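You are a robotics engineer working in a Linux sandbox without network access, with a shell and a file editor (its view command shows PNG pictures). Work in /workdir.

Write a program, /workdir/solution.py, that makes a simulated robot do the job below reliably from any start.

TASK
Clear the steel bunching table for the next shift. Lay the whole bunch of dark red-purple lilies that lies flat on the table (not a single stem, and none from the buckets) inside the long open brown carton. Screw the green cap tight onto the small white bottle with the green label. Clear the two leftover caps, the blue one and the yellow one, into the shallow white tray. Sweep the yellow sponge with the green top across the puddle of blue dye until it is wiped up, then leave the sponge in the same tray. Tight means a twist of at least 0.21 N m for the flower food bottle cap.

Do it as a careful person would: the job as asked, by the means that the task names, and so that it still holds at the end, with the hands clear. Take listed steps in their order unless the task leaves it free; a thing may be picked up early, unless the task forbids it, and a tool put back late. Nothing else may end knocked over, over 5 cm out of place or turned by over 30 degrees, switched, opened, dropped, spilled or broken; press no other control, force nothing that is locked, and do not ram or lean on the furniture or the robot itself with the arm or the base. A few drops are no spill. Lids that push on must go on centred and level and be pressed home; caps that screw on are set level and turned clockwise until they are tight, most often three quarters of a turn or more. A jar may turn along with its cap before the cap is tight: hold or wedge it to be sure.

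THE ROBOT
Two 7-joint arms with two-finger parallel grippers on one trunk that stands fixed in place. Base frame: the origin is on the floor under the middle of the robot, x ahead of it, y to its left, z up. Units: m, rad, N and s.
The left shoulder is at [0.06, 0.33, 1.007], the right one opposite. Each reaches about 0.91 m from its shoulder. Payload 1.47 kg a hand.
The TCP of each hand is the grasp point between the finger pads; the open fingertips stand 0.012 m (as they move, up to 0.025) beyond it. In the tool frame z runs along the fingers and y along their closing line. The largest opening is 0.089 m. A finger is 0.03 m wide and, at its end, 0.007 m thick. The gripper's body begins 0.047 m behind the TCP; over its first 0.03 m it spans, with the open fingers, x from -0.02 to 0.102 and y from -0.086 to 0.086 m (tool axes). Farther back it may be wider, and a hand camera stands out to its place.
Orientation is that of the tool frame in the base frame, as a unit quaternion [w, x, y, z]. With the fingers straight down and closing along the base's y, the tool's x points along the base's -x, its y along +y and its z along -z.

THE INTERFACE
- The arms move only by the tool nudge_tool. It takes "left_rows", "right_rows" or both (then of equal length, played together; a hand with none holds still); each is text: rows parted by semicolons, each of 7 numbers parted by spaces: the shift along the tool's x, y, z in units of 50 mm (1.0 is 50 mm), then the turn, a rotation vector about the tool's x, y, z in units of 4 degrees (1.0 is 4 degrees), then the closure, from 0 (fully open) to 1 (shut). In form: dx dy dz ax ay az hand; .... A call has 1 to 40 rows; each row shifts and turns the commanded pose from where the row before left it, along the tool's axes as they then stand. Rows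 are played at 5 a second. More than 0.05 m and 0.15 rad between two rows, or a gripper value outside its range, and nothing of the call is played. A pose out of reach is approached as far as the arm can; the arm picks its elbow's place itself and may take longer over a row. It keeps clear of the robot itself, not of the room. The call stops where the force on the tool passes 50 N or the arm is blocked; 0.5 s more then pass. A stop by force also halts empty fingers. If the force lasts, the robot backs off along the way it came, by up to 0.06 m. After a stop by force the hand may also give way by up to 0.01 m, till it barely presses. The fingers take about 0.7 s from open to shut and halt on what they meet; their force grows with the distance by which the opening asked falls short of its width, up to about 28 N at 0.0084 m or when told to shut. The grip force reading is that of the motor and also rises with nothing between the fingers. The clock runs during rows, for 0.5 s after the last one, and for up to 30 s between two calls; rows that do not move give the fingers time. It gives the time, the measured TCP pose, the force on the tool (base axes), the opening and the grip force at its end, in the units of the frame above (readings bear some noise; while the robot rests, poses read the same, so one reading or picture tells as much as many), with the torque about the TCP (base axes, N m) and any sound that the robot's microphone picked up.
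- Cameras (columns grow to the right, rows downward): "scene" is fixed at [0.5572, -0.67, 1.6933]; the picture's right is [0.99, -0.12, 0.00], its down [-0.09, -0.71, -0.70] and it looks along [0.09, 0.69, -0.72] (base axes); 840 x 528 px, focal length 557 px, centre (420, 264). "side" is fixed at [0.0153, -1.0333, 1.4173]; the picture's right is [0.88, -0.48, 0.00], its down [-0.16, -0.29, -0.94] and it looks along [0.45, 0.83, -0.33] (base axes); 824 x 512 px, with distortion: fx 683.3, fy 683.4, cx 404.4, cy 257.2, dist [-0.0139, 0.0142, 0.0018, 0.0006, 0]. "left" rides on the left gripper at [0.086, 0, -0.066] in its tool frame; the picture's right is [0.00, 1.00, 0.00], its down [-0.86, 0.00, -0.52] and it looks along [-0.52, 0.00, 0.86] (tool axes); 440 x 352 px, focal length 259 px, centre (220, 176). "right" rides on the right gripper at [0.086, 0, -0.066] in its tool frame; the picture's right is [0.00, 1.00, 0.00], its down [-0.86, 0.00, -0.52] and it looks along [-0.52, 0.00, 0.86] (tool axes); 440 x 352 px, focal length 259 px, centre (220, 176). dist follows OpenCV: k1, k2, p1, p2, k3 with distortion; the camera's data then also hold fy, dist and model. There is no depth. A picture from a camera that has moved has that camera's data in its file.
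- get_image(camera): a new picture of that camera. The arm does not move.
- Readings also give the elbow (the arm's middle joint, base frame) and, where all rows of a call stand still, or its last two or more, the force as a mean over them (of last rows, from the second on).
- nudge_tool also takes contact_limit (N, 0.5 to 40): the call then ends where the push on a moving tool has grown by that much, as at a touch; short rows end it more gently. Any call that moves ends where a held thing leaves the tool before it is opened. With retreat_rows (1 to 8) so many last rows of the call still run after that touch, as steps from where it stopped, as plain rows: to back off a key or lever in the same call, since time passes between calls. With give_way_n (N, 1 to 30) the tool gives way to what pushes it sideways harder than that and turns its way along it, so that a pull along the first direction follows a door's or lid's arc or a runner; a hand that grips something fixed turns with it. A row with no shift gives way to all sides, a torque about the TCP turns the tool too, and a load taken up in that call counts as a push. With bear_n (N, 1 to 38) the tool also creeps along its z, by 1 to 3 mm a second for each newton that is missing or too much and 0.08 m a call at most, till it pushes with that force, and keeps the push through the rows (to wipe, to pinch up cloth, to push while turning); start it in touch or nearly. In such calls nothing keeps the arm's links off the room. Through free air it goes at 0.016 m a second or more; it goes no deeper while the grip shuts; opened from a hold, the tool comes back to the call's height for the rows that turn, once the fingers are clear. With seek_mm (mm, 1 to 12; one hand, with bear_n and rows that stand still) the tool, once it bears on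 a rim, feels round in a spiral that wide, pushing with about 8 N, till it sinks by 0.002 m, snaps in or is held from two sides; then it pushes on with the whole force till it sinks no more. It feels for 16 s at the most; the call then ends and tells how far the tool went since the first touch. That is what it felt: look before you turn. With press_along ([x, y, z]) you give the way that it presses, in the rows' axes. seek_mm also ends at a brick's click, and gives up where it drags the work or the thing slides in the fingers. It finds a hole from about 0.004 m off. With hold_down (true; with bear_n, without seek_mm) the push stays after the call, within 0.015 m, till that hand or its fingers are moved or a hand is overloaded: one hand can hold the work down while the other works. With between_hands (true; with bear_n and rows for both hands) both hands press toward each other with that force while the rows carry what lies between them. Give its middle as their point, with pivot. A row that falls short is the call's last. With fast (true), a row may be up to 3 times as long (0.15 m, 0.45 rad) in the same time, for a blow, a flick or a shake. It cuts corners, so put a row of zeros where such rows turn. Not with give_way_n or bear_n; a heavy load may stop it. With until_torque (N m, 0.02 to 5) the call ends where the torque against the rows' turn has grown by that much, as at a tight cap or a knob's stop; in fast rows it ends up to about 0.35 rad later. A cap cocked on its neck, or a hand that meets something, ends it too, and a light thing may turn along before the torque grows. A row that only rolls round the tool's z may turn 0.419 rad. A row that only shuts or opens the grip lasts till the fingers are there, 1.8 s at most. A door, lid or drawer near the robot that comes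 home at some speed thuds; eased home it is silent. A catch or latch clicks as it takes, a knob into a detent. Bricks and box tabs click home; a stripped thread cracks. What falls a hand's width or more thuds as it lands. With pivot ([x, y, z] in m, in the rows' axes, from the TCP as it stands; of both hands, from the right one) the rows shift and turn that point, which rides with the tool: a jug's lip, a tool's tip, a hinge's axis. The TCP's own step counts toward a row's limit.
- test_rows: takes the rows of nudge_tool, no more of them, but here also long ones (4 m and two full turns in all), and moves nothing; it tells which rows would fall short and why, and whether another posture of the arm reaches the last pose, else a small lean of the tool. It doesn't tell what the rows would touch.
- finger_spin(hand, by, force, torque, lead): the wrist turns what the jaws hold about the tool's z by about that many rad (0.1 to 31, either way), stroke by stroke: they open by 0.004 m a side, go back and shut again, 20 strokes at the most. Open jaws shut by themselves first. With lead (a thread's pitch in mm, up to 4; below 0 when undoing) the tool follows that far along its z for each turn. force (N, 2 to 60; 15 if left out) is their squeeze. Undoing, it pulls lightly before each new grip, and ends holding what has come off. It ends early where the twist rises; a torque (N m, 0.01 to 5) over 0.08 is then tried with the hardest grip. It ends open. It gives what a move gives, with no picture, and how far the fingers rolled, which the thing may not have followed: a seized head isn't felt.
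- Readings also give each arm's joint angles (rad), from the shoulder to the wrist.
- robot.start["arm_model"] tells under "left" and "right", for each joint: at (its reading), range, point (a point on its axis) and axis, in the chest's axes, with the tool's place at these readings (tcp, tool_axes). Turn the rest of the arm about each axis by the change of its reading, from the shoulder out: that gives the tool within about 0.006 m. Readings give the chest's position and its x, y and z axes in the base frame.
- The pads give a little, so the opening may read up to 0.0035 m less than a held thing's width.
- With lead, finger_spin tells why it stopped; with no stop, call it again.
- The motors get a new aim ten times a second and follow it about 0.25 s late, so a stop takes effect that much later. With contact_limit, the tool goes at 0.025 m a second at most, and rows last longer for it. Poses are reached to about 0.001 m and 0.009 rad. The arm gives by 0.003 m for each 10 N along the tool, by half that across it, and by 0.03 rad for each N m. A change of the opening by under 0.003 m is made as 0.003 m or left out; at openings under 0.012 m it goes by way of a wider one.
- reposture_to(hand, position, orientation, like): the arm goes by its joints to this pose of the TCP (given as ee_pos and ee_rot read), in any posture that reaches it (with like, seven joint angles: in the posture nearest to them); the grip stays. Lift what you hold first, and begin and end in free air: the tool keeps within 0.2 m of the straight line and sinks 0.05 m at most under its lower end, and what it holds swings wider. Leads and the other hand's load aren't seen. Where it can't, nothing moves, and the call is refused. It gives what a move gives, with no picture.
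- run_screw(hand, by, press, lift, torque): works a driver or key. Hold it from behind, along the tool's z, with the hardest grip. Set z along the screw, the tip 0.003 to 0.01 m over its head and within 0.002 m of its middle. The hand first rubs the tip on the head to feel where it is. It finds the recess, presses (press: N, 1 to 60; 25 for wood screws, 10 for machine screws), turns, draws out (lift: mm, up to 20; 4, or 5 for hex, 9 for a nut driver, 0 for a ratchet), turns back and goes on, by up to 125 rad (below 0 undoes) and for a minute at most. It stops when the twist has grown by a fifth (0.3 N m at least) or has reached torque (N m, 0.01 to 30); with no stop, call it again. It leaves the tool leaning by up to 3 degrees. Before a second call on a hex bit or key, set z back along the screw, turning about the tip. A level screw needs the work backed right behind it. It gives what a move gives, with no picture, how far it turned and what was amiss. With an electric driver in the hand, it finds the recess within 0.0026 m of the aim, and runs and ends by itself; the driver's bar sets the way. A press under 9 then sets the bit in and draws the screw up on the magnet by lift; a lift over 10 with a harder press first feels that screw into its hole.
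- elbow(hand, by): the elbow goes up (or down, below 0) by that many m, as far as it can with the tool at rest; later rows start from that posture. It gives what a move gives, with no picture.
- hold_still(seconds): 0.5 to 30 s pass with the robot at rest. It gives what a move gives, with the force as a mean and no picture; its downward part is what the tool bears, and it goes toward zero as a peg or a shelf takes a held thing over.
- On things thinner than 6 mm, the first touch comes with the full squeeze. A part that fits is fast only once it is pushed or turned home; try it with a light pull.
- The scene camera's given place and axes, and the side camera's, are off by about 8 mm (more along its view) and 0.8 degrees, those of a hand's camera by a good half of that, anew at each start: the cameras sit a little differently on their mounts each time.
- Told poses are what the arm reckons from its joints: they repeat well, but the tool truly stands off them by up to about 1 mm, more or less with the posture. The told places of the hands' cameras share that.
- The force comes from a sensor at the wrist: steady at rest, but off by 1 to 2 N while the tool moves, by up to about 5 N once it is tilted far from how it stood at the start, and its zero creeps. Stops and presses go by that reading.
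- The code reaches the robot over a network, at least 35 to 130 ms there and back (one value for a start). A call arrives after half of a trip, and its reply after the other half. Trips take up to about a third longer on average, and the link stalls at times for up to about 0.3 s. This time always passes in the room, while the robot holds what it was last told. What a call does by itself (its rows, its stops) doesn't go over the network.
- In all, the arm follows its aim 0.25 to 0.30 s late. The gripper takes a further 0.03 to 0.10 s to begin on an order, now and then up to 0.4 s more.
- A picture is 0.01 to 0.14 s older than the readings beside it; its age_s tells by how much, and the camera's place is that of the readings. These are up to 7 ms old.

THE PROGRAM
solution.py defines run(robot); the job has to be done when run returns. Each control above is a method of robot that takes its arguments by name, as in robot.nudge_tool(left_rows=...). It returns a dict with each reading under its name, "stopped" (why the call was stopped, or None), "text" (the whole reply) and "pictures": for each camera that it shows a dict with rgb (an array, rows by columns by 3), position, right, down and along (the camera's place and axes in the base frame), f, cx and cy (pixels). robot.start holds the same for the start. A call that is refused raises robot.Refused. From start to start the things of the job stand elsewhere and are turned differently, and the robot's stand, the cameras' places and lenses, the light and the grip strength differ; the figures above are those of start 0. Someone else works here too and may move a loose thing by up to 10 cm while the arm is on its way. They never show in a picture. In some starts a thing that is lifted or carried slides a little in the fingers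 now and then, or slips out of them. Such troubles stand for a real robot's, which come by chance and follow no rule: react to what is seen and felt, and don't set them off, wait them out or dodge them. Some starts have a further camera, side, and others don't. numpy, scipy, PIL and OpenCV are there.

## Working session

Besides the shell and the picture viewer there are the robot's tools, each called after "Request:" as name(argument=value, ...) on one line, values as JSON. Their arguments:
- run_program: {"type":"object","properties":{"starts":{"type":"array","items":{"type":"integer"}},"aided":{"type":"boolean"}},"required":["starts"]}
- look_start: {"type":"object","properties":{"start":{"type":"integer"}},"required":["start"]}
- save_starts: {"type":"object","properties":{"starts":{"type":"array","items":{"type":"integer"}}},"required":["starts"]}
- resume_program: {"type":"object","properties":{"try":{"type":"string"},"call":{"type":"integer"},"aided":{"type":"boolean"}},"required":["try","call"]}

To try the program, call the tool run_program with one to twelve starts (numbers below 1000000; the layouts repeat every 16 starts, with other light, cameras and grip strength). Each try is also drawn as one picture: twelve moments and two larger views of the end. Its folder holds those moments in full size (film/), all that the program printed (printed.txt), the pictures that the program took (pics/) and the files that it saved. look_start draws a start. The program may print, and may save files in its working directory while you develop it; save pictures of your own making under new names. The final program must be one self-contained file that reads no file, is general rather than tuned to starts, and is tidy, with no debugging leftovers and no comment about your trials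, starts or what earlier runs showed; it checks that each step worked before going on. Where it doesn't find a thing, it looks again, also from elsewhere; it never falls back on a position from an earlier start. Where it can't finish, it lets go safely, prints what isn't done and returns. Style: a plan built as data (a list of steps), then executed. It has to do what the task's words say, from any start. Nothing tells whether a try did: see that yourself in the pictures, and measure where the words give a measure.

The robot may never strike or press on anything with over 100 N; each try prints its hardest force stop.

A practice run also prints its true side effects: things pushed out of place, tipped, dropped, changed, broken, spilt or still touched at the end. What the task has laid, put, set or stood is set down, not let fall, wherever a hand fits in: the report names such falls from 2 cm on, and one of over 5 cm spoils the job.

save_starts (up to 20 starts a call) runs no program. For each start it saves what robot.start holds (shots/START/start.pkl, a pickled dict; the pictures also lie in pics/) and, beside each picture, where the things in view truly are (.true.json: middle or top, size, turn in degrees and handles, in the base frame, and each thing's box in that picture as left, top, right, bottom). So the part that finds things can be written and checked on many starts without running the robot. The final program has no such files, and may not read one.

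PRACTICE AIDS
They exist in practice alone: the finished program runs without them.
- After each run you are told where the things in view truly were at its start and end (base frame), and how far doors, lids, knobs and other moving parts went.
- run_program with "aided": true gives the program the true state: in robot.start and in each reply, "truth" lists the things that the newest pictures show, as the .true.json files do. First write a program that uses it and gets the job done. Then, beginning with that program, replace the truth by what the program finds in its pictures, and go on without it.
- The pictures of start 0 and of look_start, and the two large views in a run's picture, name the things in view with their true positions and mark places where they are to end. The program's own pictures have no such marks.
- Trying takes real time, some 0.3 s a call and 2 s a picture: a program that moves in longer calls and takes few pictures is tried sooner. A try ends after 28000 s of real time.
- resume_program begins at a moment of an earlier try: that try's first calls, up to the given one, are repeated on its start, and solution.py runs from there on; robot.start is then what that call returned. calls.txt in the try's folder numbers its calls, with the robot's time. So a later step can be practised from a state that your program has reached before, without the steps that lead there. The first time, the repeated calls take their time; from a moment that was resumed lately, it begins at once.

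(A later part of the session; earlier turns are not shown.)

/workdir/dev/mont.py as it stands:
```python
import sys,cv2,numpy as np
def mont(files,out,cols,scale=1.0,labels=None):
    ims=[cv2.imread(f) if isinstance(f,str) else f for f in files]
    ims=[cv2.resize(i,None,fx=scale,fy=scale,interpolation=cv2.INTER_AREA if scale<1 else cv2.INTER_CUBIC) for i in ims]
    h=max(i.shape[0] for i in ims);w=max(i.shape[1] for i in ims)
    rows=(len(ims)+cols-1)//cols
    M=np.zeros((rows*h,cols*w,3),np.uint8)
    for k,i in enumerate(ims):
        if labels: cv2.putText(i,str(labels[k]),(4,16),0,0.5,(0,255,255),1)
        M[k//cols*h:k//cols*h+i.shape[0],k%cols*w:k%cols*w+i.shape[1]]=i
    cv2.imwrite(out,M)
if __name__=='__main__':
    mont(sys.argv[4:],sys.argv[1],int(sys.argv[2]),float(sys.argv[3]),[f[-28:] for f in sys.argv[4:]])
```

View /workdir/out/a.png

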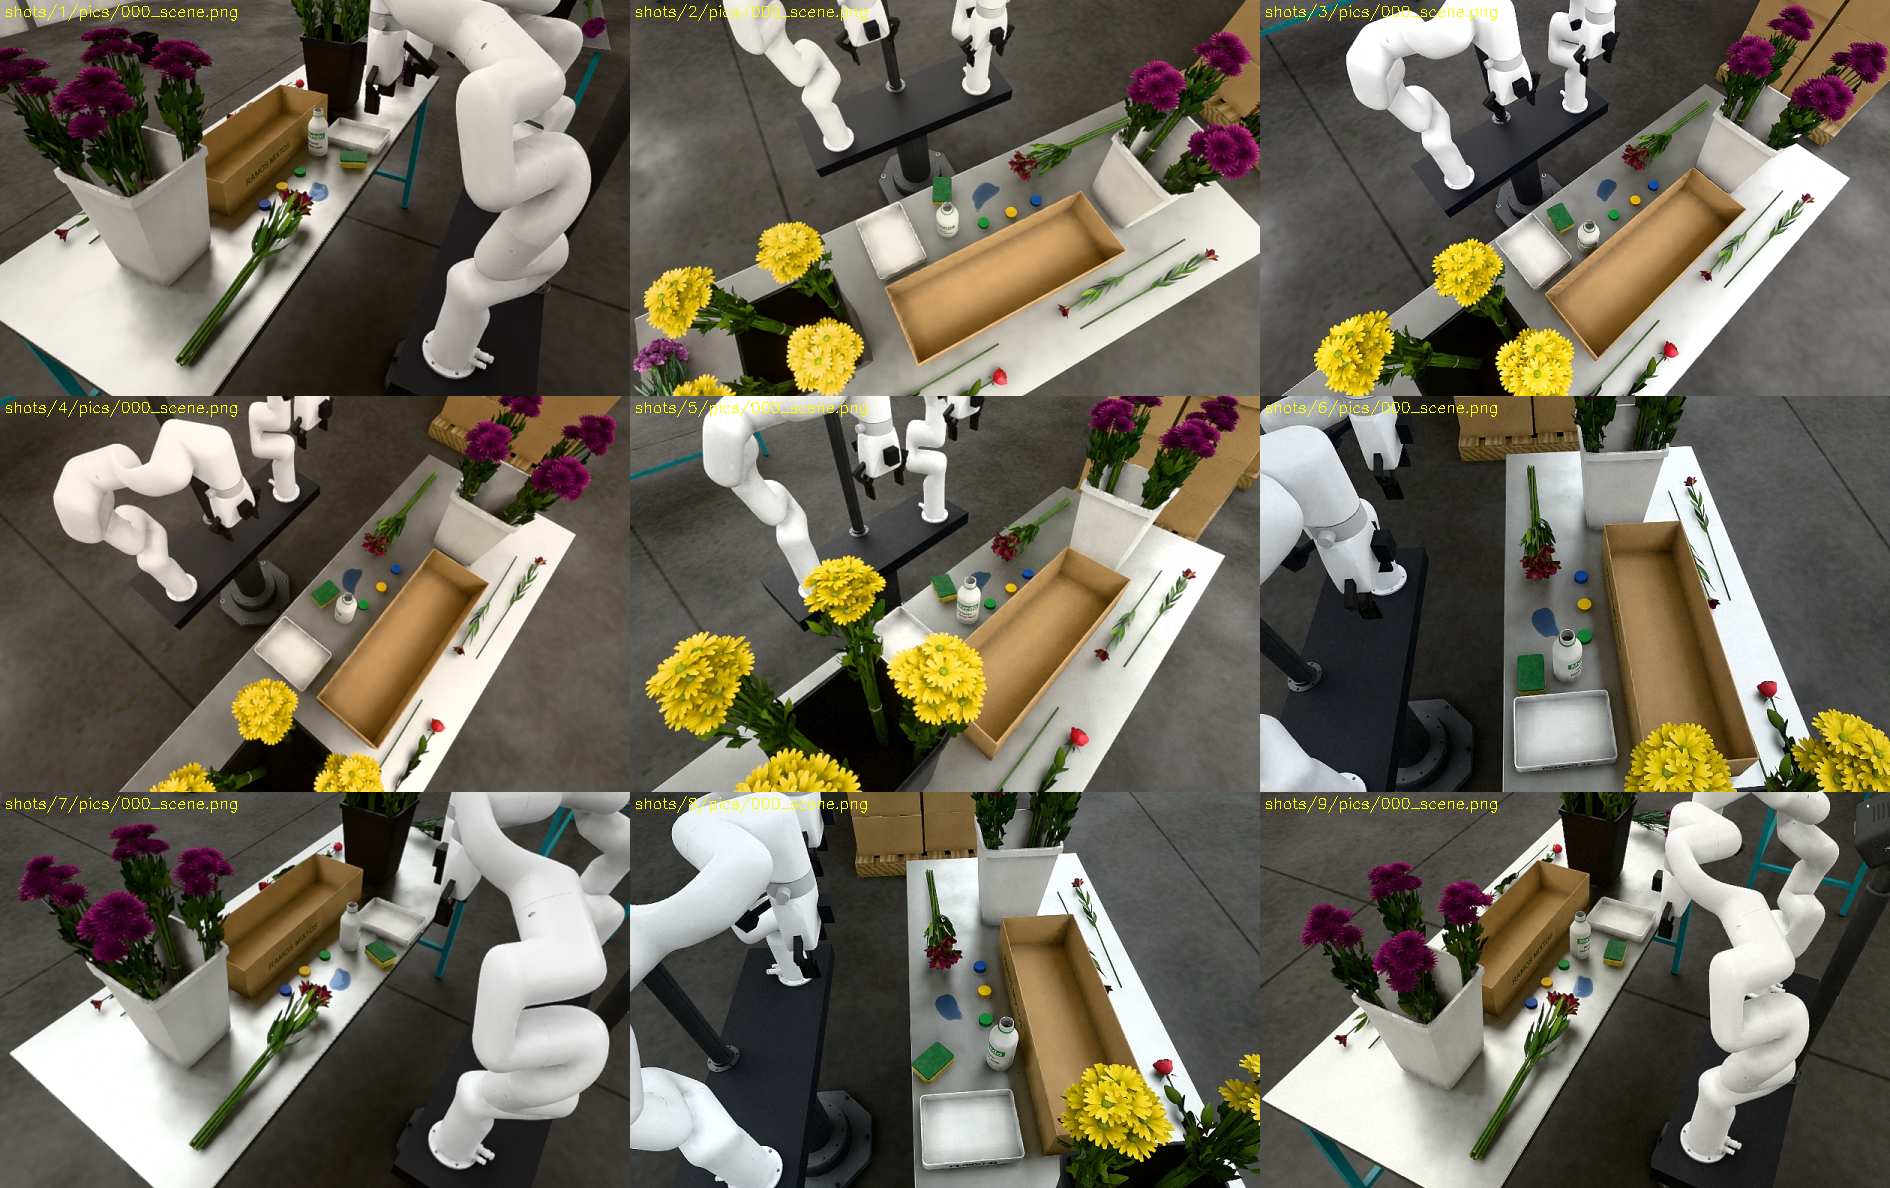

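View /workdir/out/b.png

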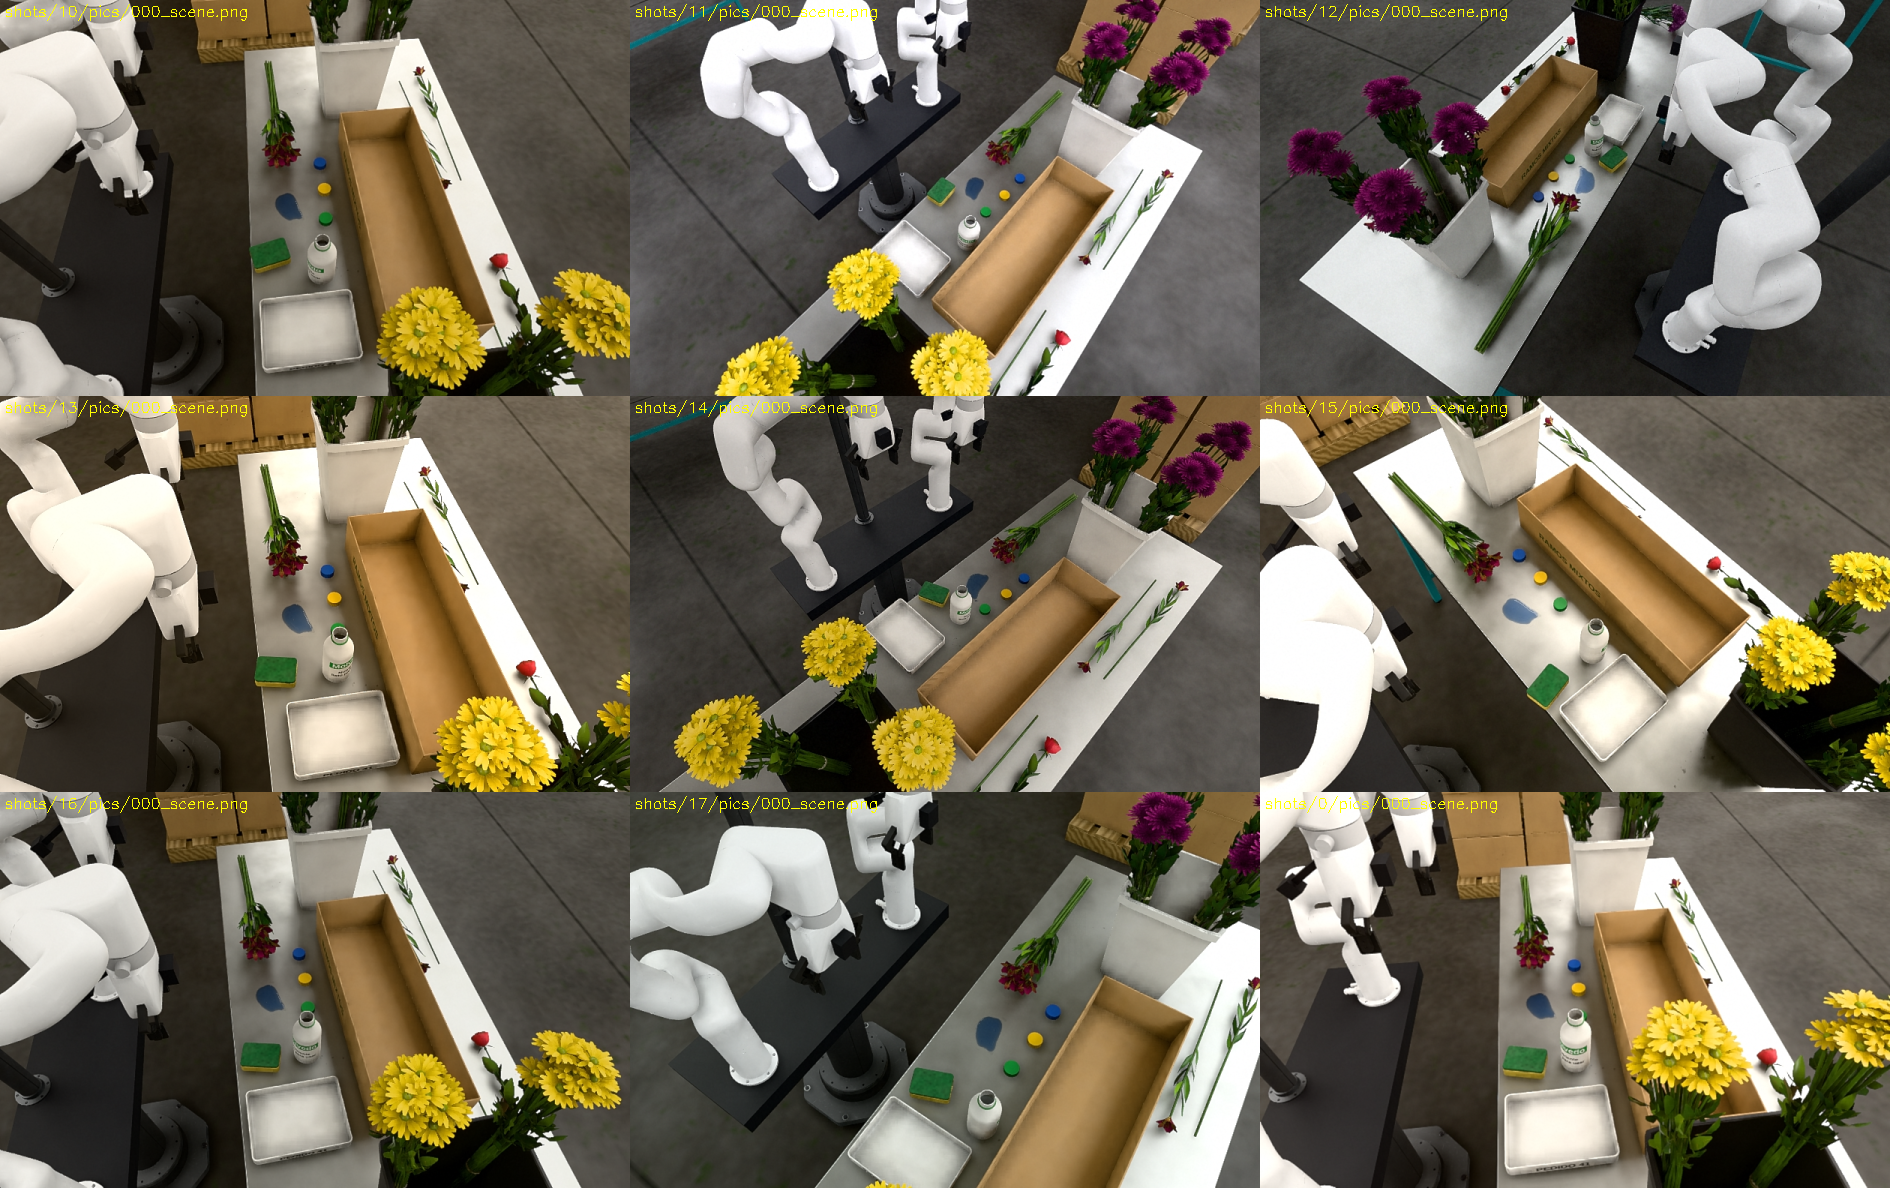

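```bash
cd /workdir; cat > dev/tab.py <<'E'
import json,glob,pickle,collections
T=collections.defaultdict(dict)
for s in range(20):
    for f in glob.glob(f'shots/{s}/pics/*.true.json'):
        for t in json.load(open(f))['things']:
            t.pop('box',None); T[t.pop('name')][s]=t
for n,v in T.items():
    print(n)
    for s,t in v.items(): print('  ',s,*[f'{b}' for a,b in t.items() if a!='size' or s<2])
for s in range(20):
    d=pickle.load(open(f'shots/{s}/start.pkl','rb'))
    print(s,d['left_ee_pos'],d['right_ee_pos'],d['chest position'],d['left_ee_rot'],d['right_ee_rot'],[(c,p['f'],p['rgb'].shape[:2], 'dist' in p) for c,p in d['pictures'].items() if c in('left','right')])
E
python3 dev/tab.py
```

```text
alstroemeria bunch
   0 [0.549, 0.473, 0.9] [0.545, 0.116, 0.116] -88.0 6 [0.816, 0.985]
   1 [0.549, 0.423, 0.9] [0.545, 0.116, 0.116] -88.0 6 [0.816, 0.985]
   2 [0.599, 0.423, 0.9] -88.0 6 [0.816, 0.985]
   3 [0.549, 0.423, 0.9] -88.0 6 [0.816, 0.985]
   4 [0.599, 0.473, 0.9] -88.0 6 [0.816, 0.985]
   5 [0.549, 0.423, 0.9] -88.0 6 [0.816, 0.985]
   6 [0.549, 0.423, 0.9] -88.0 6 [0.816, 0.985]
   7 [0.549, 0.473, 0.9] -88.0 6 [0.816, 0.985]
   8 [0.549, 0.423, 0.9] -88.0 6 [0.816, 0.985]
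   9 [0.549, 0.423, 0.9] -88.0 6 [0.816, 0.985]
   10 [0.549, 0.473, 0.9] -88.0 6 [0.816, 0.985]
   11 [0.599, 0.373, 0.9] -88.0 6 [0.816, 0.985]
   12 [0.549, 0.423, 0.9] -88.0 6 [0.816, 0.985]
   13 [0.549, 0.473, 0.9] -88.0 6 [0.816, 0.985]
   14 [0.549, 0.423, 0.9] -88.0 6 [0.816, 0.985]
   15 [0.599, 0.423, 0.9] -88.0 6 [0.816, 0.985]
   16 [0.549, 0.473, 0.9] -88.0 6 [0.816, 0.985]
   17 [0.549, 0.423, 0.9] -88.0 6 [0.816, 0.985]
   18 [0.599, 0.423, 0.9] -88.0 6 [0.816, 0.985]
   19 [0.549, 0.423, 0.9] -88.0 6 [0.816, 0.985]
open bouquet carton
   0 [0.85, 0.0, 0.922] [0.66, 0.22, 0.125] -90.0 0 [0.86, 0.985]
   1 [0.85, -0.05, 0.922] [0.66, 0.22, 0.125] -90.0 0 [0.86, 0.985]
   2 [0.9, -0.05, 0.922] -90.0 0 [0.86, 0.985]
   3 [0.85, -0.05, 0.922] -90.0 0 [0.86, 0.985]
   4 [0.9, 0.0, 0.922] -90.0 0 [0.86, 0.985]
   5 [0.85, -0.05, 0.922] -90.0 0 [0.86, 0.985]
   6 [0.85, -0.05, 0.922] -90.0 0 [0.86, 0.985]
   7 [0.85, 0.0, 0.922] -90.0 0 [0.86, 0.985]
   8 [0.85, -0.05, 0.922] -90.0 0 [0.86, 0.985]
   9 [0.85, -0.05, 0.922] -90.0 0 [0.86, 0.985]
   10 [0.85, 0.0, 0.922] -90.0 0 [0.86, 0.985]
   11 [0.9, -0.1, 0.922] -90.0 0 [0.86, 0.985]
   12 [0.85, -0.05, 0.922] -90.0 0 [0.86, 0.985]
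   13 [0.85, 0.0, 0.922] -90.0 0 [0.86, 0.985]
   14 [0.85, -0.05, 0.922] -90.0 0 [0.86, 0.985]
   15 [0.9, -0.05, 0.922] -90.0 0 [0.86, 0.985]
   16 [0.85, 0.0, 0.922] -90.0 0 [0.86, 0.985]
   17 [0.85, -0.05, 0.922] -90.0 0 [0.86, 0.985]
   18 [0.9, -0.05, 0.922] -90.0 0 [0.86, 0.985]
   19 [0.85, -0.05, 0.922] -90.0 0 [0.86, 0.985]
flower food bottle
   0 [0.634, -0.089, 0.944] [0.068, 0.068, 0.168] -45.0 0 [0.86, 1.028]
   1 [0.672, -0.165, 0.944] [0.068, 0.068, 0.168] 165.0 0 [0.86, 1.028]
   2 [0.67, -0.124, 0.944] 18.0 0 [0.86, 1.028]
   3 [0.68, -0.156, 0.944] 15.0 0 [0.86, 1.028]
   4 [0.678, -0.034, 0.944] -75.0 0 [0.86, 1.028]
   5 [0.636, -0.095, 0.944] 13.0 0 [0.86, 1.028]
   6 [0.609, -0.099, 0.944] 83.0 0 [0.86, 1.028]
   7 [0.626, -0.059, 0.944] -6.0 0 [0.86, 1.028]
   8 [0.679, -0.132, 0.944] -87.0 0 [0.86, 1.028]
   9 [0.64, -0.093, 0.944] -84.0 0 [0.86, 1.028]
   10 [0.628, -0.115, 0.944] -85.0 0 [0.86, 1.028]
   11 [0.731, -0.189, 0.944] -9.0 0 [0.86, 1.028]
   12 [0.607, -0.097, 0.944] -88.0 0 [0.86, 1.028]
   13 [0.634, -0.067, 0.944] 40.0 0 [0.86, 1.028]
   14 [0.617, -0.089, 0.944] 111.0 0 [0.86, 1.028]
   15 [0.687, -0.168, 0.944] 75.0 0 [0.86, 1.028]
   16 [0.634, -0.089, 0.944] -45.0 0 [0.86, 1.028]
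   17 [0.672, -0.165, 0.944] 165.0 0 [0.86, 1.028]
   18 [0.67, -0.124, 0.944] 18.0 0 [0.86, 1.028]
   19 [0.68, -0.156, 0.944] 15.0 0 [0.86, 1.028]
blue dye bottle cap
   0 [0.67, 0.24, 0.868] [0.038, 0.038, 0.016] -90.0 0 [0.86, 0.876]
   1 [0.67, 0.19, 0.868] [0.038, 0.038, 0.016] -90.0 0 [0.86, 0.876]
   2 [0.72, 0.19, 0.868] -90.0 0 [0.86, 0.876]
   3 [0.67, 0.19, 0.868] -90.0 0 [0.86, 0.876]
   4 [0.72, 0.24, 0.868] -90.0 0 [0.86, 0.876]
   5 [0.67, 0.19, 0.868] -90.0 0 [0.86, 0.876]
   6 [0.67, 0.19, 0.868] -90.0 0 [0.86, 0.876]
   7 [0.67, 0.24, 0.868] -90.0 0 [0.86, 0.876]
   8 [0.67, 0.19, 0.868] -90.0 0 [0.86, 0.876]
   9 [0.67, 0.19, 0.868] -90.0 0 [0.86, 0.876]
   10 [0.67, 0.24, 0.868] -90.0 0 [0.86, 0.876]
   11 [0.72, 0.14, 0.868] -90.0 0 [0.86, 0.876]
   12 [0.67, 0.19, 0.868] -90.0 0 [0.86, 0.876]
   13 [0.67, 0.24, 0.868] -90.0 0 [0.86, 0.876]
   14 [0.67, 0.19, 0.868] -90.0 0 [0.86, 0.876]
   15 [0.72, 0.19, 0.868] -90.0 0 [0.86, 0.876]
   16 [0.67, 0.24, 0.868] -90.0 0 [0.86, 0.876]
   17 [0.67, 0.19, 0.868] -90.0 0 [0.86, 0.876]
   18 [0.72, 0.19, 0.868] -90.0 0 [0.86, 0.876]
   19 [0.67, 0.19, 0.868] -90.0 0 [0.86, 0.876]
ornament tray
   0 [0.58, -0.26, 0.877] [0.22, 0.16, 0.035] 0.0 0 [0.86, 0.895]
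   1 [0.58, -0.31, 0.877] [0.22, 0.16, 0.035] 0.0 0 [0.86, 0.895]
   2 [0.63, -0.31, 0.877] 0.0 0 [0.86, 0.895]
   3 [0.58, -0.31, 0.877] 0.0 0 [0.86, 0.895]
   4 [0.63, -0.26, 0.877] 0.0 0 [0.86, 0.895]
   5 [0.58, -0.31, 0.877] 0.0 0 [0.86, 0.895]
   6 [0.589, -0.252, 0.877] 1.0 0 [0.86, 0.895]
   7 [0.566, -0.241, 0.877] -1.0 0 [0.86, 0.895]
   8 [0.58, -0.31, 0.877] 0.0 0 [0.86, 0.895]
   9 [0.58, -0.31, 0.877] 0.0 0 [0.86, 0.895]
   10 [0.58, -0.26, 0.877] 0.0 0 [0.86, 0.895]
   11 [0.63, -0.36, 0.877] 0.0 0 [0.86, 0.895]
   12 [0.598, -0.271, 0.877] -91.0 0 [0.86, 0.895]
   13 [0.611, -0.225, 0.877] -1.0 0 [0.86, 0.895]
   14 [0.551, -0.275, 0.877] 3.0 0 [0.86, 0.895]
   15 [0.63, -0.31, 0.877] 0.0 0 [0.86, 0.895]
   16 [0.58, -0.26, 0.877] 0.0 0 [0.86, 0.895]
   17 [0.58, -0.31, 0.877] 0.0 0 [0.86, 0.895]
   18 [0.63, -0.31, 0.877] 0.0 0 [0.86, 0.895]
   19 [0.58, -0.31, 0.877] 0.0 0 [0.86, 0.895]
buffer bottle cap
   0 [0.67, 0.14, 0.868] [0.038, 0.038, 0.016] -90.0 0 [0.86, 0.876]
   1 [0.67, 0.09, 0.868] [0.038, 0.038, 0.016] -90.0 0 [0.86, 0.876]
   2 [0.72, 0.09, 0.868] -90.0 0 [0.86, 0.876]
   3 [0.67, 0.09, 0.868] -90.0 0 [0.86, 0.876]
   4 [0.72, 0.14, 0.868] -90.0 0 [0.86, 0.876]
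   5 [0.67, 0.09, 0.868] -90.0 0 [0.86, 0.876]
   6 [0.67, 0.09, 0.868] -90.0 0 [0.86, 0.876]
   7 [0.67, 0.14, 0.868] -90.0 0 [0.86, 0.876]
   8 [0.67, 0.09, 0.868] -90.0 0 [0.86, 0.876]
   9 [0.67, 0.09, 0.868] -90.0 0 [0.86, 0.876]
   10 [0.67, 0.14, 0.868] -90.0 0 [0.86, 0.876]
   11 [0.72, 0.04, 0.868] -90.0 0 [0.86, 0.876]
   12 [0.67, 0.09, 0.868] -90.0 0 [0.86, 0.876]
   13 [0.67, 0.14, 0.868] -90.0 0 [0.86, 0.876]
   14 [0.67, 0.09, 0.868] -90.0 0 [0.86, 0.876]
   15 [0.72, 0.09, 0.868] -90.0 0 [0.86, 0.876]
   16 [0.67, 0.14, 0.868] -90.0 0 [0.86, 0.876]
   17 [0.67, 0.09, 0.868] -90.0 0 [0.86, 0.876]
   18 [0.72, 0.09, 0.868] -90.0 0 [0.86, 0.876]
   19 [0.67, 0.09, 0.868] -90.0 0 [0.86, 0.876]
sponge
   0 [0.517, -0.089, 0.876] [[0.568, -0.071, 0.863], [0.48, -0.049, 0.863], [0.466, -0.108, 0.863], [0.553, -0.129, 0.877]] 0.892
   1 [0.528, -0.156, 0.876] [[0.581, -0.166, 0.863], [0.557, -0.111, 0.877], [0.475, -0.146, 0.889], [0.498, -0.201, 0.863]] 0.892
   2 [0.544, -0.081, 0.876] [[0.598, -0.075, 0.863], [0.518, -0.034, 0.863], [0.49, -0.087, 0.877], [0.57, -0.128, 0.889]] 0.892
   3 [0.546, -0.165, 0.876] [[0.596, -0.146, 0.877], [0.509, -0.126, 0.889], [0.496, -0.185, 0.863], [0.583, -0.204, 0.863]] 0.892
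   4 [0.577, -0.017, 0.876] [[0.615, 0.021, 0.863], [0.557, 0.033, 0.863], [0.539, -0.055, 0.877], [0.597, -0.067, 0.863]] 0.892
   5 [0.507, -0.069, 0.876] [[0.561, -0.063, 0.863], [0.481, -0.022, 0.863], [0.453, -0.076, 0.863], [0.533, -0.116, 0.877]] 0.892
   6 [0.52, -0.11, 0.876] [[0.55, -0.155, 0.863], [0.55, -0.065, 0.863], [0.49, -0.065, 0.863], [0.49, -0.155, 0.889]] 0.892
   7 [0.51, -0.067, 0.876] [[0.563, -0.056, 0.877], [0.479, -0.023, 0.889], [0.457, -0.078, 0.863], [0.54, -0.112, 0.863]] 0.892
   8 [0.507, -0.136, 0.876] [[0.56, -0.129, 0.889], [0.521, -0.084, 0.863], [0.454, -0.143, 0.863], [0.493, -0.188, 0.877]] 0.892
   9 [0.527, -0.132, 0.876] [[0.565, -0.17, 0.877], [0.548, -0.082, 0.889], [0.489, -0.094, 0.863], [0.506, -0.182, 0.863]] 0.892
   10 [0.502, -0.057, 0.876] [[0.552, -0.077, 0.863], [0.539, -0.018, 0.863], [0.452, -0.037, 0.877], [0.465, -0.096, 0.863]] 0.892
   11 [0.537, -0.105, 0.876] [[0.57, -0.147, 0.877], [0.563, -0.058, 0.863], [0.504, -0.063, 0.877], [0.511, -0.152, 0.889]] 0.892
   12 [0.516, -0.083, 0.876] [[0.556, -0.047, 0.863], [0.498, -0.032, 0.863], [0.476, -0.119, 0.877], [0.534, -0.134, 0.863]] 0.892
   13 [0.491, -0.055, 0.876] [[0.541, -0.036, 0.877], [0.454, -0.016, 0.889], [0.441, -0.075, 0.889], [0.528, -0.094, 0.863]] 0.892
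   14 [0.498, -0.1, 0.876] [[0.551, -0.109, 0.863], [0.526, -0.054, 0.863], [0.445, -0.091, 0.877], [0.47, -0.146, 0.863]] 0.892
   15 [0.539, -0.17, 0.876] [[0.589, -0.189, 0.863], [0.576, -0.131, 0.863], [0.489, -0.151, 0.877], [0.502, -0.209, 0.863]] 0.892
   16 [0.517, -0.089, 0.876] [[0.568, -0.071, 0.863], [0.48, -0.049, 0.863], [0.466, -0.108, 0.863], [0.553, -0.129, 0.877]] 0.892
   17 [0.528, -0.156, 0.876] [[0.581, -0.166, 0.863], [0.557, -0.111, 0.877], [0.475, -0.146, 0.889], [0.498, -0.201, 0.863]] 0.892
   18 [0.544, -0.081, 0.876] [[0.598, -0.075, 0.863], [0.518, -0.034, 0.863], [0.49, -0.087, 0.877], [0.57, -0.128, 0.889]] 0.892
   19 [0.546, -0.165, 0.876] [[0.596, -0.146, 0.877], [0.509, -0.126, 0.889], [0.496, -0.185, 0.863], [0.583, -0.204, 0.863]] 0.892
chrysanthemum bunch
   14 [0.721, 0.392, 1.137] -135.0 83 [0.86, 1.415]
0 [0.3482, 0.177, 1.2137] [0.3097, -0.0817, 1.2774] [0.0001, 0.0, 1.0071] [0.0, 0.001, 1.0, 0.001] [0.0, 0.0, 1.0, 0.0] [('right', 259.1, (352, 440), False), ('left', 259.1, (352, 440), False)]
1 [0.3566, 0.1616, 1.266] [0.363, -0.1473, 1.2093] [0.0002, -0.0003, 1.0071] [0.001, -0.001, 1.0, 0.0] [-0.001, 0.001, 1.0, -0.001] [('right', 259.1, (352, 440), False), ('left', 259.1, (352, 440), False)]
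2 [0.3563, 0.1636, 1.2106] [0.2845, -0.1476, 1.292] [-0.0002, -0.0001, 1.007] [0.002, 0.001, 1.0, 0.0] [-0.001, 0.0, 1.0, 0.0] [('right', 259.1, (352, 440), False), ('left', 259.1, (352, 440), False)]
3 [0.364, 0.145, 1.2466] [0.3619, -0.1487, 1.2564] [-0.0001, -0.0, 1.0068] [0.0, 0.0, 1.0, 0.0] [0.0, 0.0, 1.0, 0.001] [('right', 259.1, (352, 440), False), ('left', 259.1, (352, 440), False)]
4 [0.3282, 0.2139, 1.2859] [0.3676, -0.1352, 1.249] [0.0, -0.0, 1.007] [0.001, 0.0, 1.0, -0.002] [0.0, 0.0, 1.0, 0.0] [('right', 259.1, (352, 440), False), ('left', 259.1, (352, 440), False)]
5 [0.3441, 0.1868, 1.2697] [0.3631, -0.1456, 1.2307] [-0.0003, -0.0, 1.0071] [0.001, 0.0, 1.0, 0.0] [0.001, 0.001, 1.0, -0.001] [('right', 259.1, (352, 440), False), ('left', 259.1, (352, 440), False)]
6 [0.2985, 0.1158, 1.303] [0.2918, -0.1322, 1.2701] [-0.0001, -0.0001, 1.007] [0.0, 0.0, 1.0, -0.001] [0.0, 0.001, 1.0, -0.001] [('right', 259.1, (352, 440), False), ('left', 259.1, (352, 440), False)]
7 [0.2773, 0.1604, 1.2918] [0.3759, -0.1096, 1.2062] [0.0, 0.0, 1.0068] [0.0, 0.0, 1.0, 0.0] [0.0, 0.0, 1.0, 0.0] [('right', 259.1, (352, 440), False), ('left', 259.1, (352, 440), False)]
8 [0.2848, 0.1465, 1.2934] [0.3014, -0.1084, 1.2583] [-0.0001, 0.0003, 1.007] [0.001, -0.001, 1.0, -0.001] [0.0, 0.0, 1.0, 0.0] [('right', 259.1, (352, 440), False), ('left', 259.1, (352, 440), False)]
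9 [0.2919, 0.1324, 1.277] [0.3063, -0.0955, 1.2893] [-0.0, -0.0, 1.0069] [0.0, 0.0, 1.0, 0.0] [-0.001, 0.0, 1.0, -0.001] [('right', 259.1, (352, 440), False), ('left', 259.1, (352, 440), False)]
10 [0.2904, 0.1356, 1.2905] [0.3073, -0.0911, 1.2463] [-0.0, 0.0001, 1.0068] [-0.001, -0.001, 1.0, 0.0] [0.0, 0.0, 1.0, 0.0] [('right', 259.1, (352, 440), False), ('left', 259.1, (352, 440), False)]
11 [0.3613, 0.1516, 1.2238] [0.3521, -0.1713, 1.2287] [0.0, 0.0001, 1.0069] [0.001, 0.001, 1.0, 0.0] [0.0, 0.0, 1.0, 0.0] [('right', 259.1, (352, 440), False), ('left', 259.1, (352, 440), False)]
12 [0.303, 0.1038, 1.2562] [0.3631, -0.1466, 1.2407] [-0.0002, 0.0001, 1.0069] [0.0, 0.0, 1.0, 0.0] [0.0, 0.0, 1.0, 0.0] [('right', 259.1, (352, 440), False), ('left', 259.1, (352, 440), False)]
13 [0.3382, 0.1979, 1.2335] [0.366, -0.1389, 1.2179] [0.0001, -0.0001, 1.007] [0.001, 0.0, 1.0, -0.001] [0.0, 0.001, 1.0, 0.0] [('right', 259.1, (352, 440), False), ('left', 259.1, (352, 440), False)]
14 [0.3416, 0.1917, 1.2174] [0.3022, -0.1074, 1.2974] [-0.0, 0.0, 1.0071] [-0.001, -0.001, 1.0, -0.002] [0.0, 0.001, 1.0, 0.0] [('right', 259.1, (352, 440), False), ('left', 259.1, (352, 440), False)]
15 [0.3503, 0.175, 1.2417] [0.3033, -0.1035, 1.2909] [0.0002, 0.0001, 1.0068] [0.0, 0.0, 1.0, -0.001] [0.0, 0.0, 1.0, 0.0] [('right', 259.1, (352, 440), False), ('left', 259.1, (352, 440), False)]
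16 [0.2856, 0.1449, 1.2798] [0.3634, -0.1457, 1.213] [-0.0, 0.0001, 1.007] [0.0, 0.0, 1.0, 0.0] [0.0, 0.0, 1.0, 0.0] [('right', 259.1, (352, 440), False), ('left', 259.1, (352, 440), False)]
17 [0.2971, 0.119, 1.2656] [0.345, -0.1856, 1.225] [-0.0001, -0.0001, 1.007] [0.0, 0.001, 1.0, 0.0] [0.0, 0.001, 1.0, 0.0] [('right', 259.1, (352, 440), False), ('left', 259.1, (352, 440), False)]
18 [0.2917, 0.1322, 1.297] [0.3577, -0.16, 1.2118] [-0.0002, 0.0001, 1.0069] [0.0, 0.001, 1.0, 0.001] [0.0, 0.0, 1.0, 0.0] [('right', 259.1, (352, 440), False), ('left', 259.1, (352, 440), False)]
19 [0.3023, 0.107, 1.2583] [0.3719, -0.1223, 1.1994] [-0.0003, 0.0001, 1.007] [0.0, 0.0, 1.0, -0.001] [0.0, 0.0, 1.0, 0.0] [('right', 259.1, (352, 440), False), ('left', 259.1, (352, 440), False)]
```

```bash
cd /workdir; python3 dev/mont.py out/a.png 2 1 shots/{1,2,11,14}/pics/000_side.png;python3 dev/mont.py out/b.png 4 1 shots/{1,2,11,14}/pics/000_right.png shots/{1,2,11,14}/pics/000_left.png; cat shots/14/pics/*true.json | tr '{' '\n' | grep chrys
```

```text
"name": "chrysanthemum bunch", "centre": [0.721, 0.392, 1.137], "size": [0.545, 0.116, 0.116], "yaw": -135.0, "tilt": 83, "foot_top_z": [0.86, 1.415]}]}
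"name": "chrysanthemum bunch", "centre": [0.721, 0.392, 1.137], "size": [0.545, 0.116, 0.116], "yaw": -135.0, "tilt": 83, "foot_top_z": [0.86, 1.415]}]}
"name": "chrysanthemum bunch", "centre": [0.721, 0.392, 1.137], "size": [0.545, 0.116, 0.116], "yaw": -135.0, "tilt": 83, "foot_top_z": [0.86, 1.415], "box": [611, 30, 682, 146]}]}
"name": "chrysanthemum bunch", "centre": [0.721, 0.392, 1.137], "size": [0.545, 0.116, 0.116], "yaw": -135.0, "tilt": 83, "foot_top_z": [0.86, 1.415], "box": [190, 20, 285, 215]}]}
```

View /workdir/out/a.png

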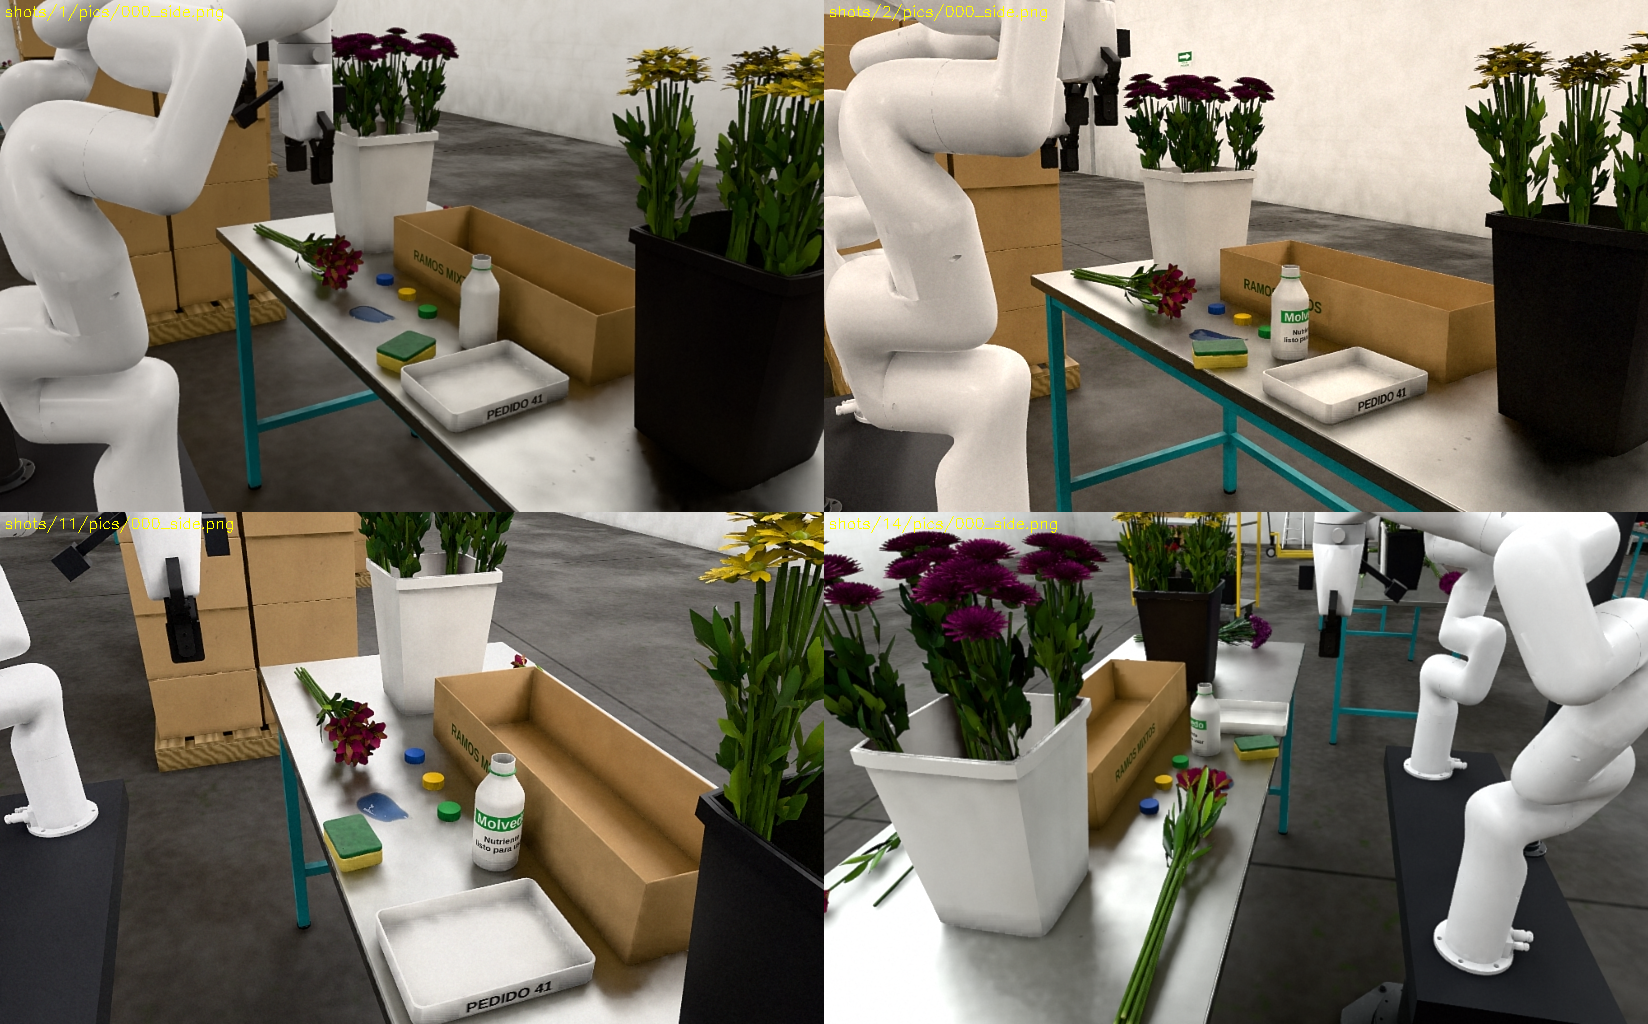

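View /workdir/out/b.png

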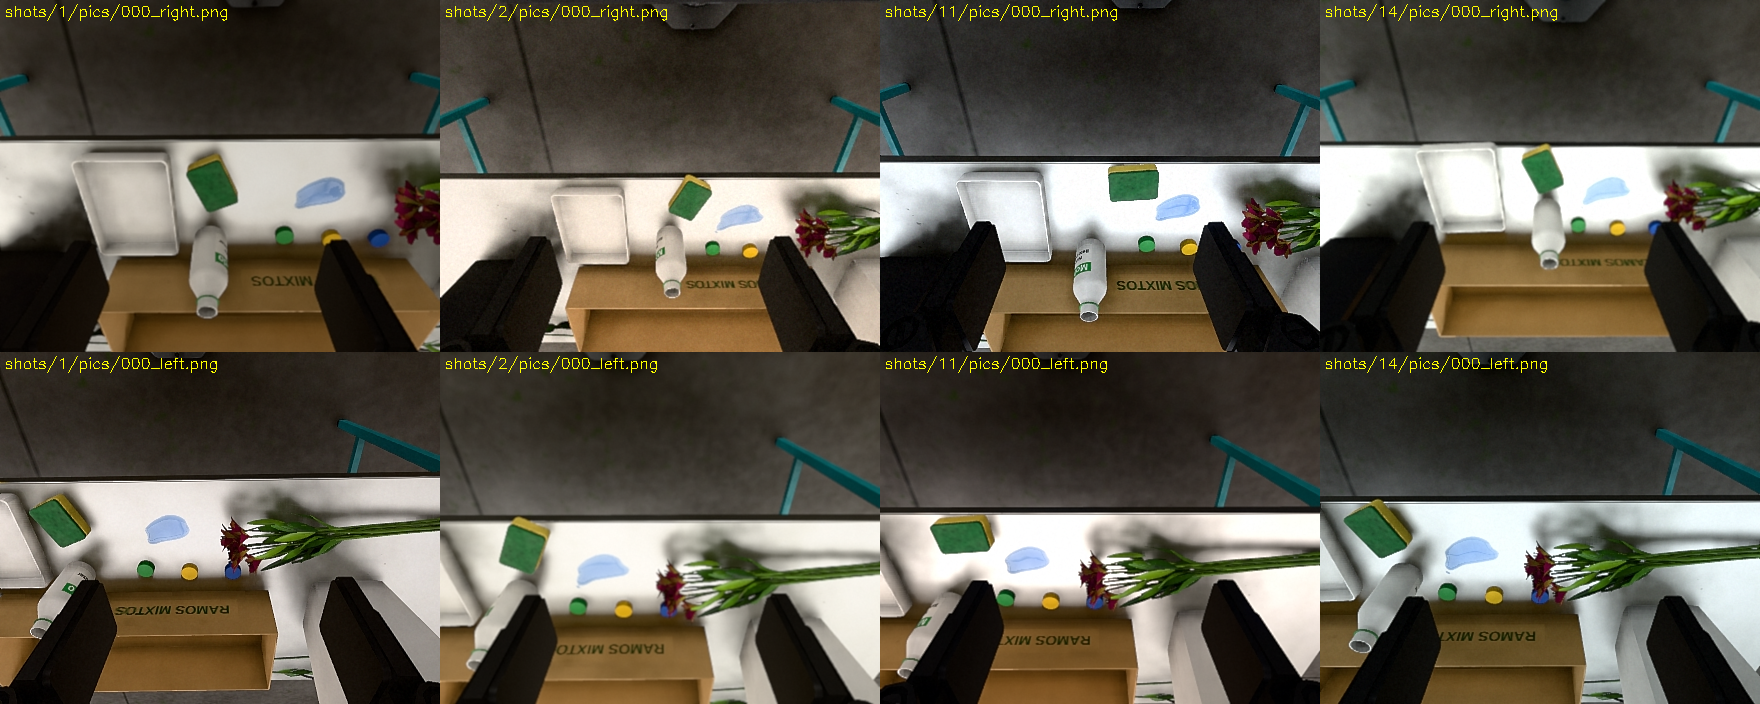

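```bash
cd /workdir; cat > dev/base0.py <<'E'
import numpy as np, cv2, pickle, time
from scipy.spatial.transform import Rotation as Rot
np.set_printoptions(precision=4,suppress=True,linewidth=160)
def rotv(v): return Rot.from_rotvec(v).as_matrix()
def logr(R): return Rot.from_matrix(R).as_rotvec()
def q2R(q): return Rot.from_quat([q[1],q[2],q[3],q[0]]).as_matrix()
def R2q(R):
    x,y,z,w=Rot.from_matrix(R).as_quat(); return [float(w),float(x),float(y),float(z)]
def tool(az,tilt=0,lean=None):
    """az: azimuth of tool x (deg); tilt: fingers swung toward azimuth lean"""
    a=np.radians(az); l=a if lean is None else np.radians(lean)
    x=np.array([np.cos(a),np.sin(a),0]); z=np.array([0,0,-1.]); R=np.c_[x,np.cross(z,x),z]
    return rotv(np.radians(tilt)*np.array([np.sin(l),-np.cos(l),0]))@R
class Bot:
    def __init__(s,robot):
        s.r=robot; s.last=robot.start; s.cl={h:1-min(1,robot.start[h+'_grip_width']/0.0888) for h in('left','right')}; s.pics=[]
    def pose(s,h): return np.array(s.last[h+'_ee_pos']),q2R(s.last[h+'_ee_rot'])
    def rows(s,h,way,step=0.04,turn=0.12):
        p,R=s.pose(h); out=[]
        for p1,R1 in way:
            p1=np.array(p1,float); R1=R if R1 is None else R1
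            w=logr(R.T@R1); n=int(max(1,np.ceil(np.linalg.norm(p1-p)/step),np.ceil(np.linalg.norm(w)/turn)))
            for i in range(n):
                Ri=R@rotv(w*i/n); out.append(np.r_[Ri.T@(p1-p)/n/0.05,np.degrees(w/n)/4,s.cl[h]])
            p,R=p1,R1
        return out
    def txt(s,rows): return '; '.join(' '.join('%.5f'%v for v in r) for r in rows)
    def play(s,h,rows,**k):
        for i in range(0,len(rows),40):
            s.last=s.r.nudge_tool(**{h+'_rows':s.txt(rows[i:i+40])},**k)
            if s.last['stopped']: break
        return s.last
    def show(s,h,tag=''):
        l=s.last; print(tag,h,'t',l['t'],'p',l[h+'_ee_pos'],'F',l[h+'_ft_force'],'M',l[h+'_moment'],'w',l[h+'_grip_width'],l[h+'_finger_force'],'q',l[h+'_joint angles'],'STOP '+l['stopped'] if l['stopped'] else '',l.get('sound',''))
    def go(s,h,p,R=None,step=0.04,turn=0.12,**k):
        s.play(h,s.rows(h,[(p,R)],step,turn),**k); s.show(h,'go err %s %s'%((s.pose(h)[0]-p)*1000, '' if R is None else logr(s.pose(h)[1]@R.T)))
    def grip(s,h,w,n=1):
        s.cl[h]=float(np.clip(1-w/0.089,0,1)); s.play(h,[np.r_[np.zeros(6),s.cl[h]]]*n); s.show(h,'grip')
    def pic(s,c):
        s.last=s.r.get_image(camera=c); p=dict(s.last['pictures'][c]); p['cam']=c; p['truth']=s.last.get('truth'); p['read']={k:v for k,v in s.last.items() if k not in('pictures','truth')}; s.pics.append(p); pickle.dump(s.pics,open('pics.pkl','wb')); return p
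    def truth(s,name,src=None):
        t=(src or s.last).get('truth'); t=t['things'] if isinstance(t,dict) else t
        for x in t or []:
            if name in x['name']: return x
E
cat > dev/e1.py <<'E'
def run(robot):
    b=Bot(robot)
    print(robot.start['truth'])
    bu=b.truth('alstro'); c=np.array(bu['centre'])
    t0=time.time()
    b.go('right',[0.40,-0.30,1.22],tool(170))
    print(b.last['text'],b.last.keys(),list(b.last['pictures']),time.time()-t0)
    b.go('right',[0.50,-0.22,1.20],tool(0,31)); b.pic('right')
    b.go('left',[0.40,0.35,1.22],tool(-170))
    b.go('left',[0.50,0.40,1.20],tool(0,31)); b.pic('left')
    b.go('left',[0.62,0.15,1.20],tool(0,40)); b.pic('left')
    b.go('right',[0.62,-0.15,1.20],tool(0,40)); b.pic('right'); b.pic('scene'); b.pic('side')
    g=c+[ -0.002,0.05,-0.005]
    b.grip('left',0.07)
    b.go('left',[0.5,0.4,1.15],tool(-88))
    b.go('left',g+[0,0,0.15],tool(-88)); b.pic('left')
    b.go('left',g+[0,0,0.05],tool(-88)); b.pic('left')
    b.go('left',g+[0,0,0.003],tool(-88),contact_limit=5)
    b.last=robot.hold_still(seconds=1); b.show('left','still')
    for w in (0.05,0.04,0.035,0.03,0.026,0.022,0.018,0.014): b.grip('left',w)
    b.pic('left')
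    b.go('left',g+[0,0,0.04],tool(-88),step=0.01)
    b.last=robot.hold_still(seconds=1); b.show('left','still'); print(b.last['text'])
    b.pic('side'); print(b.truth('alstro'))
    b.go('left',g+[0,0,0.003],tool(-88),step=0.01)
    b.grip('left',0.07)
    for d in (0.12,0.19):
        g=c+[ -0.035*d,d,-0.1*d]; g[2]=max(g[2],0.886)
        b.go('left',g+[0,0,0.003],tool(-88))
        b.last=robot.hold_still(seconds=1); b.show('left','still')
        b.grip('left',0.0)
        b.go('left',g+[0,0,0.04],tool(-88),step=0.01)
        b.last=robot.hold_still(seconds=1); b.show('left','still')
        b.pic('side'); print(b.truth('alstro'))
        b.last=robot.hold_still(seconds=10); b.show('left','still')
        b.pic('side'); print(b.truth('alstro'))
        b.go('left',g+[0,0,0.003],tool(-88),step=0.01)
        b.grip('left',0.07)
    b.go('left',g+[0,0,0.2],tool(-88))
    r=robot.test_rows(left_rows=b.txt(b.rows('left',[([0.55,0.1,1.1],tool(-88)),([0.8,0.1,1.05],tool(-88,35,-15)),([0.86,0.1,0.89],None),([0.87,0.1,0.89],None),([0.88,0.1,0.89],None),([0.89,0.1,0.89],None)])))
    print(r)
E
cat dev/base0.py dev/e1.py > solution.py
```

```text
(no output)
```

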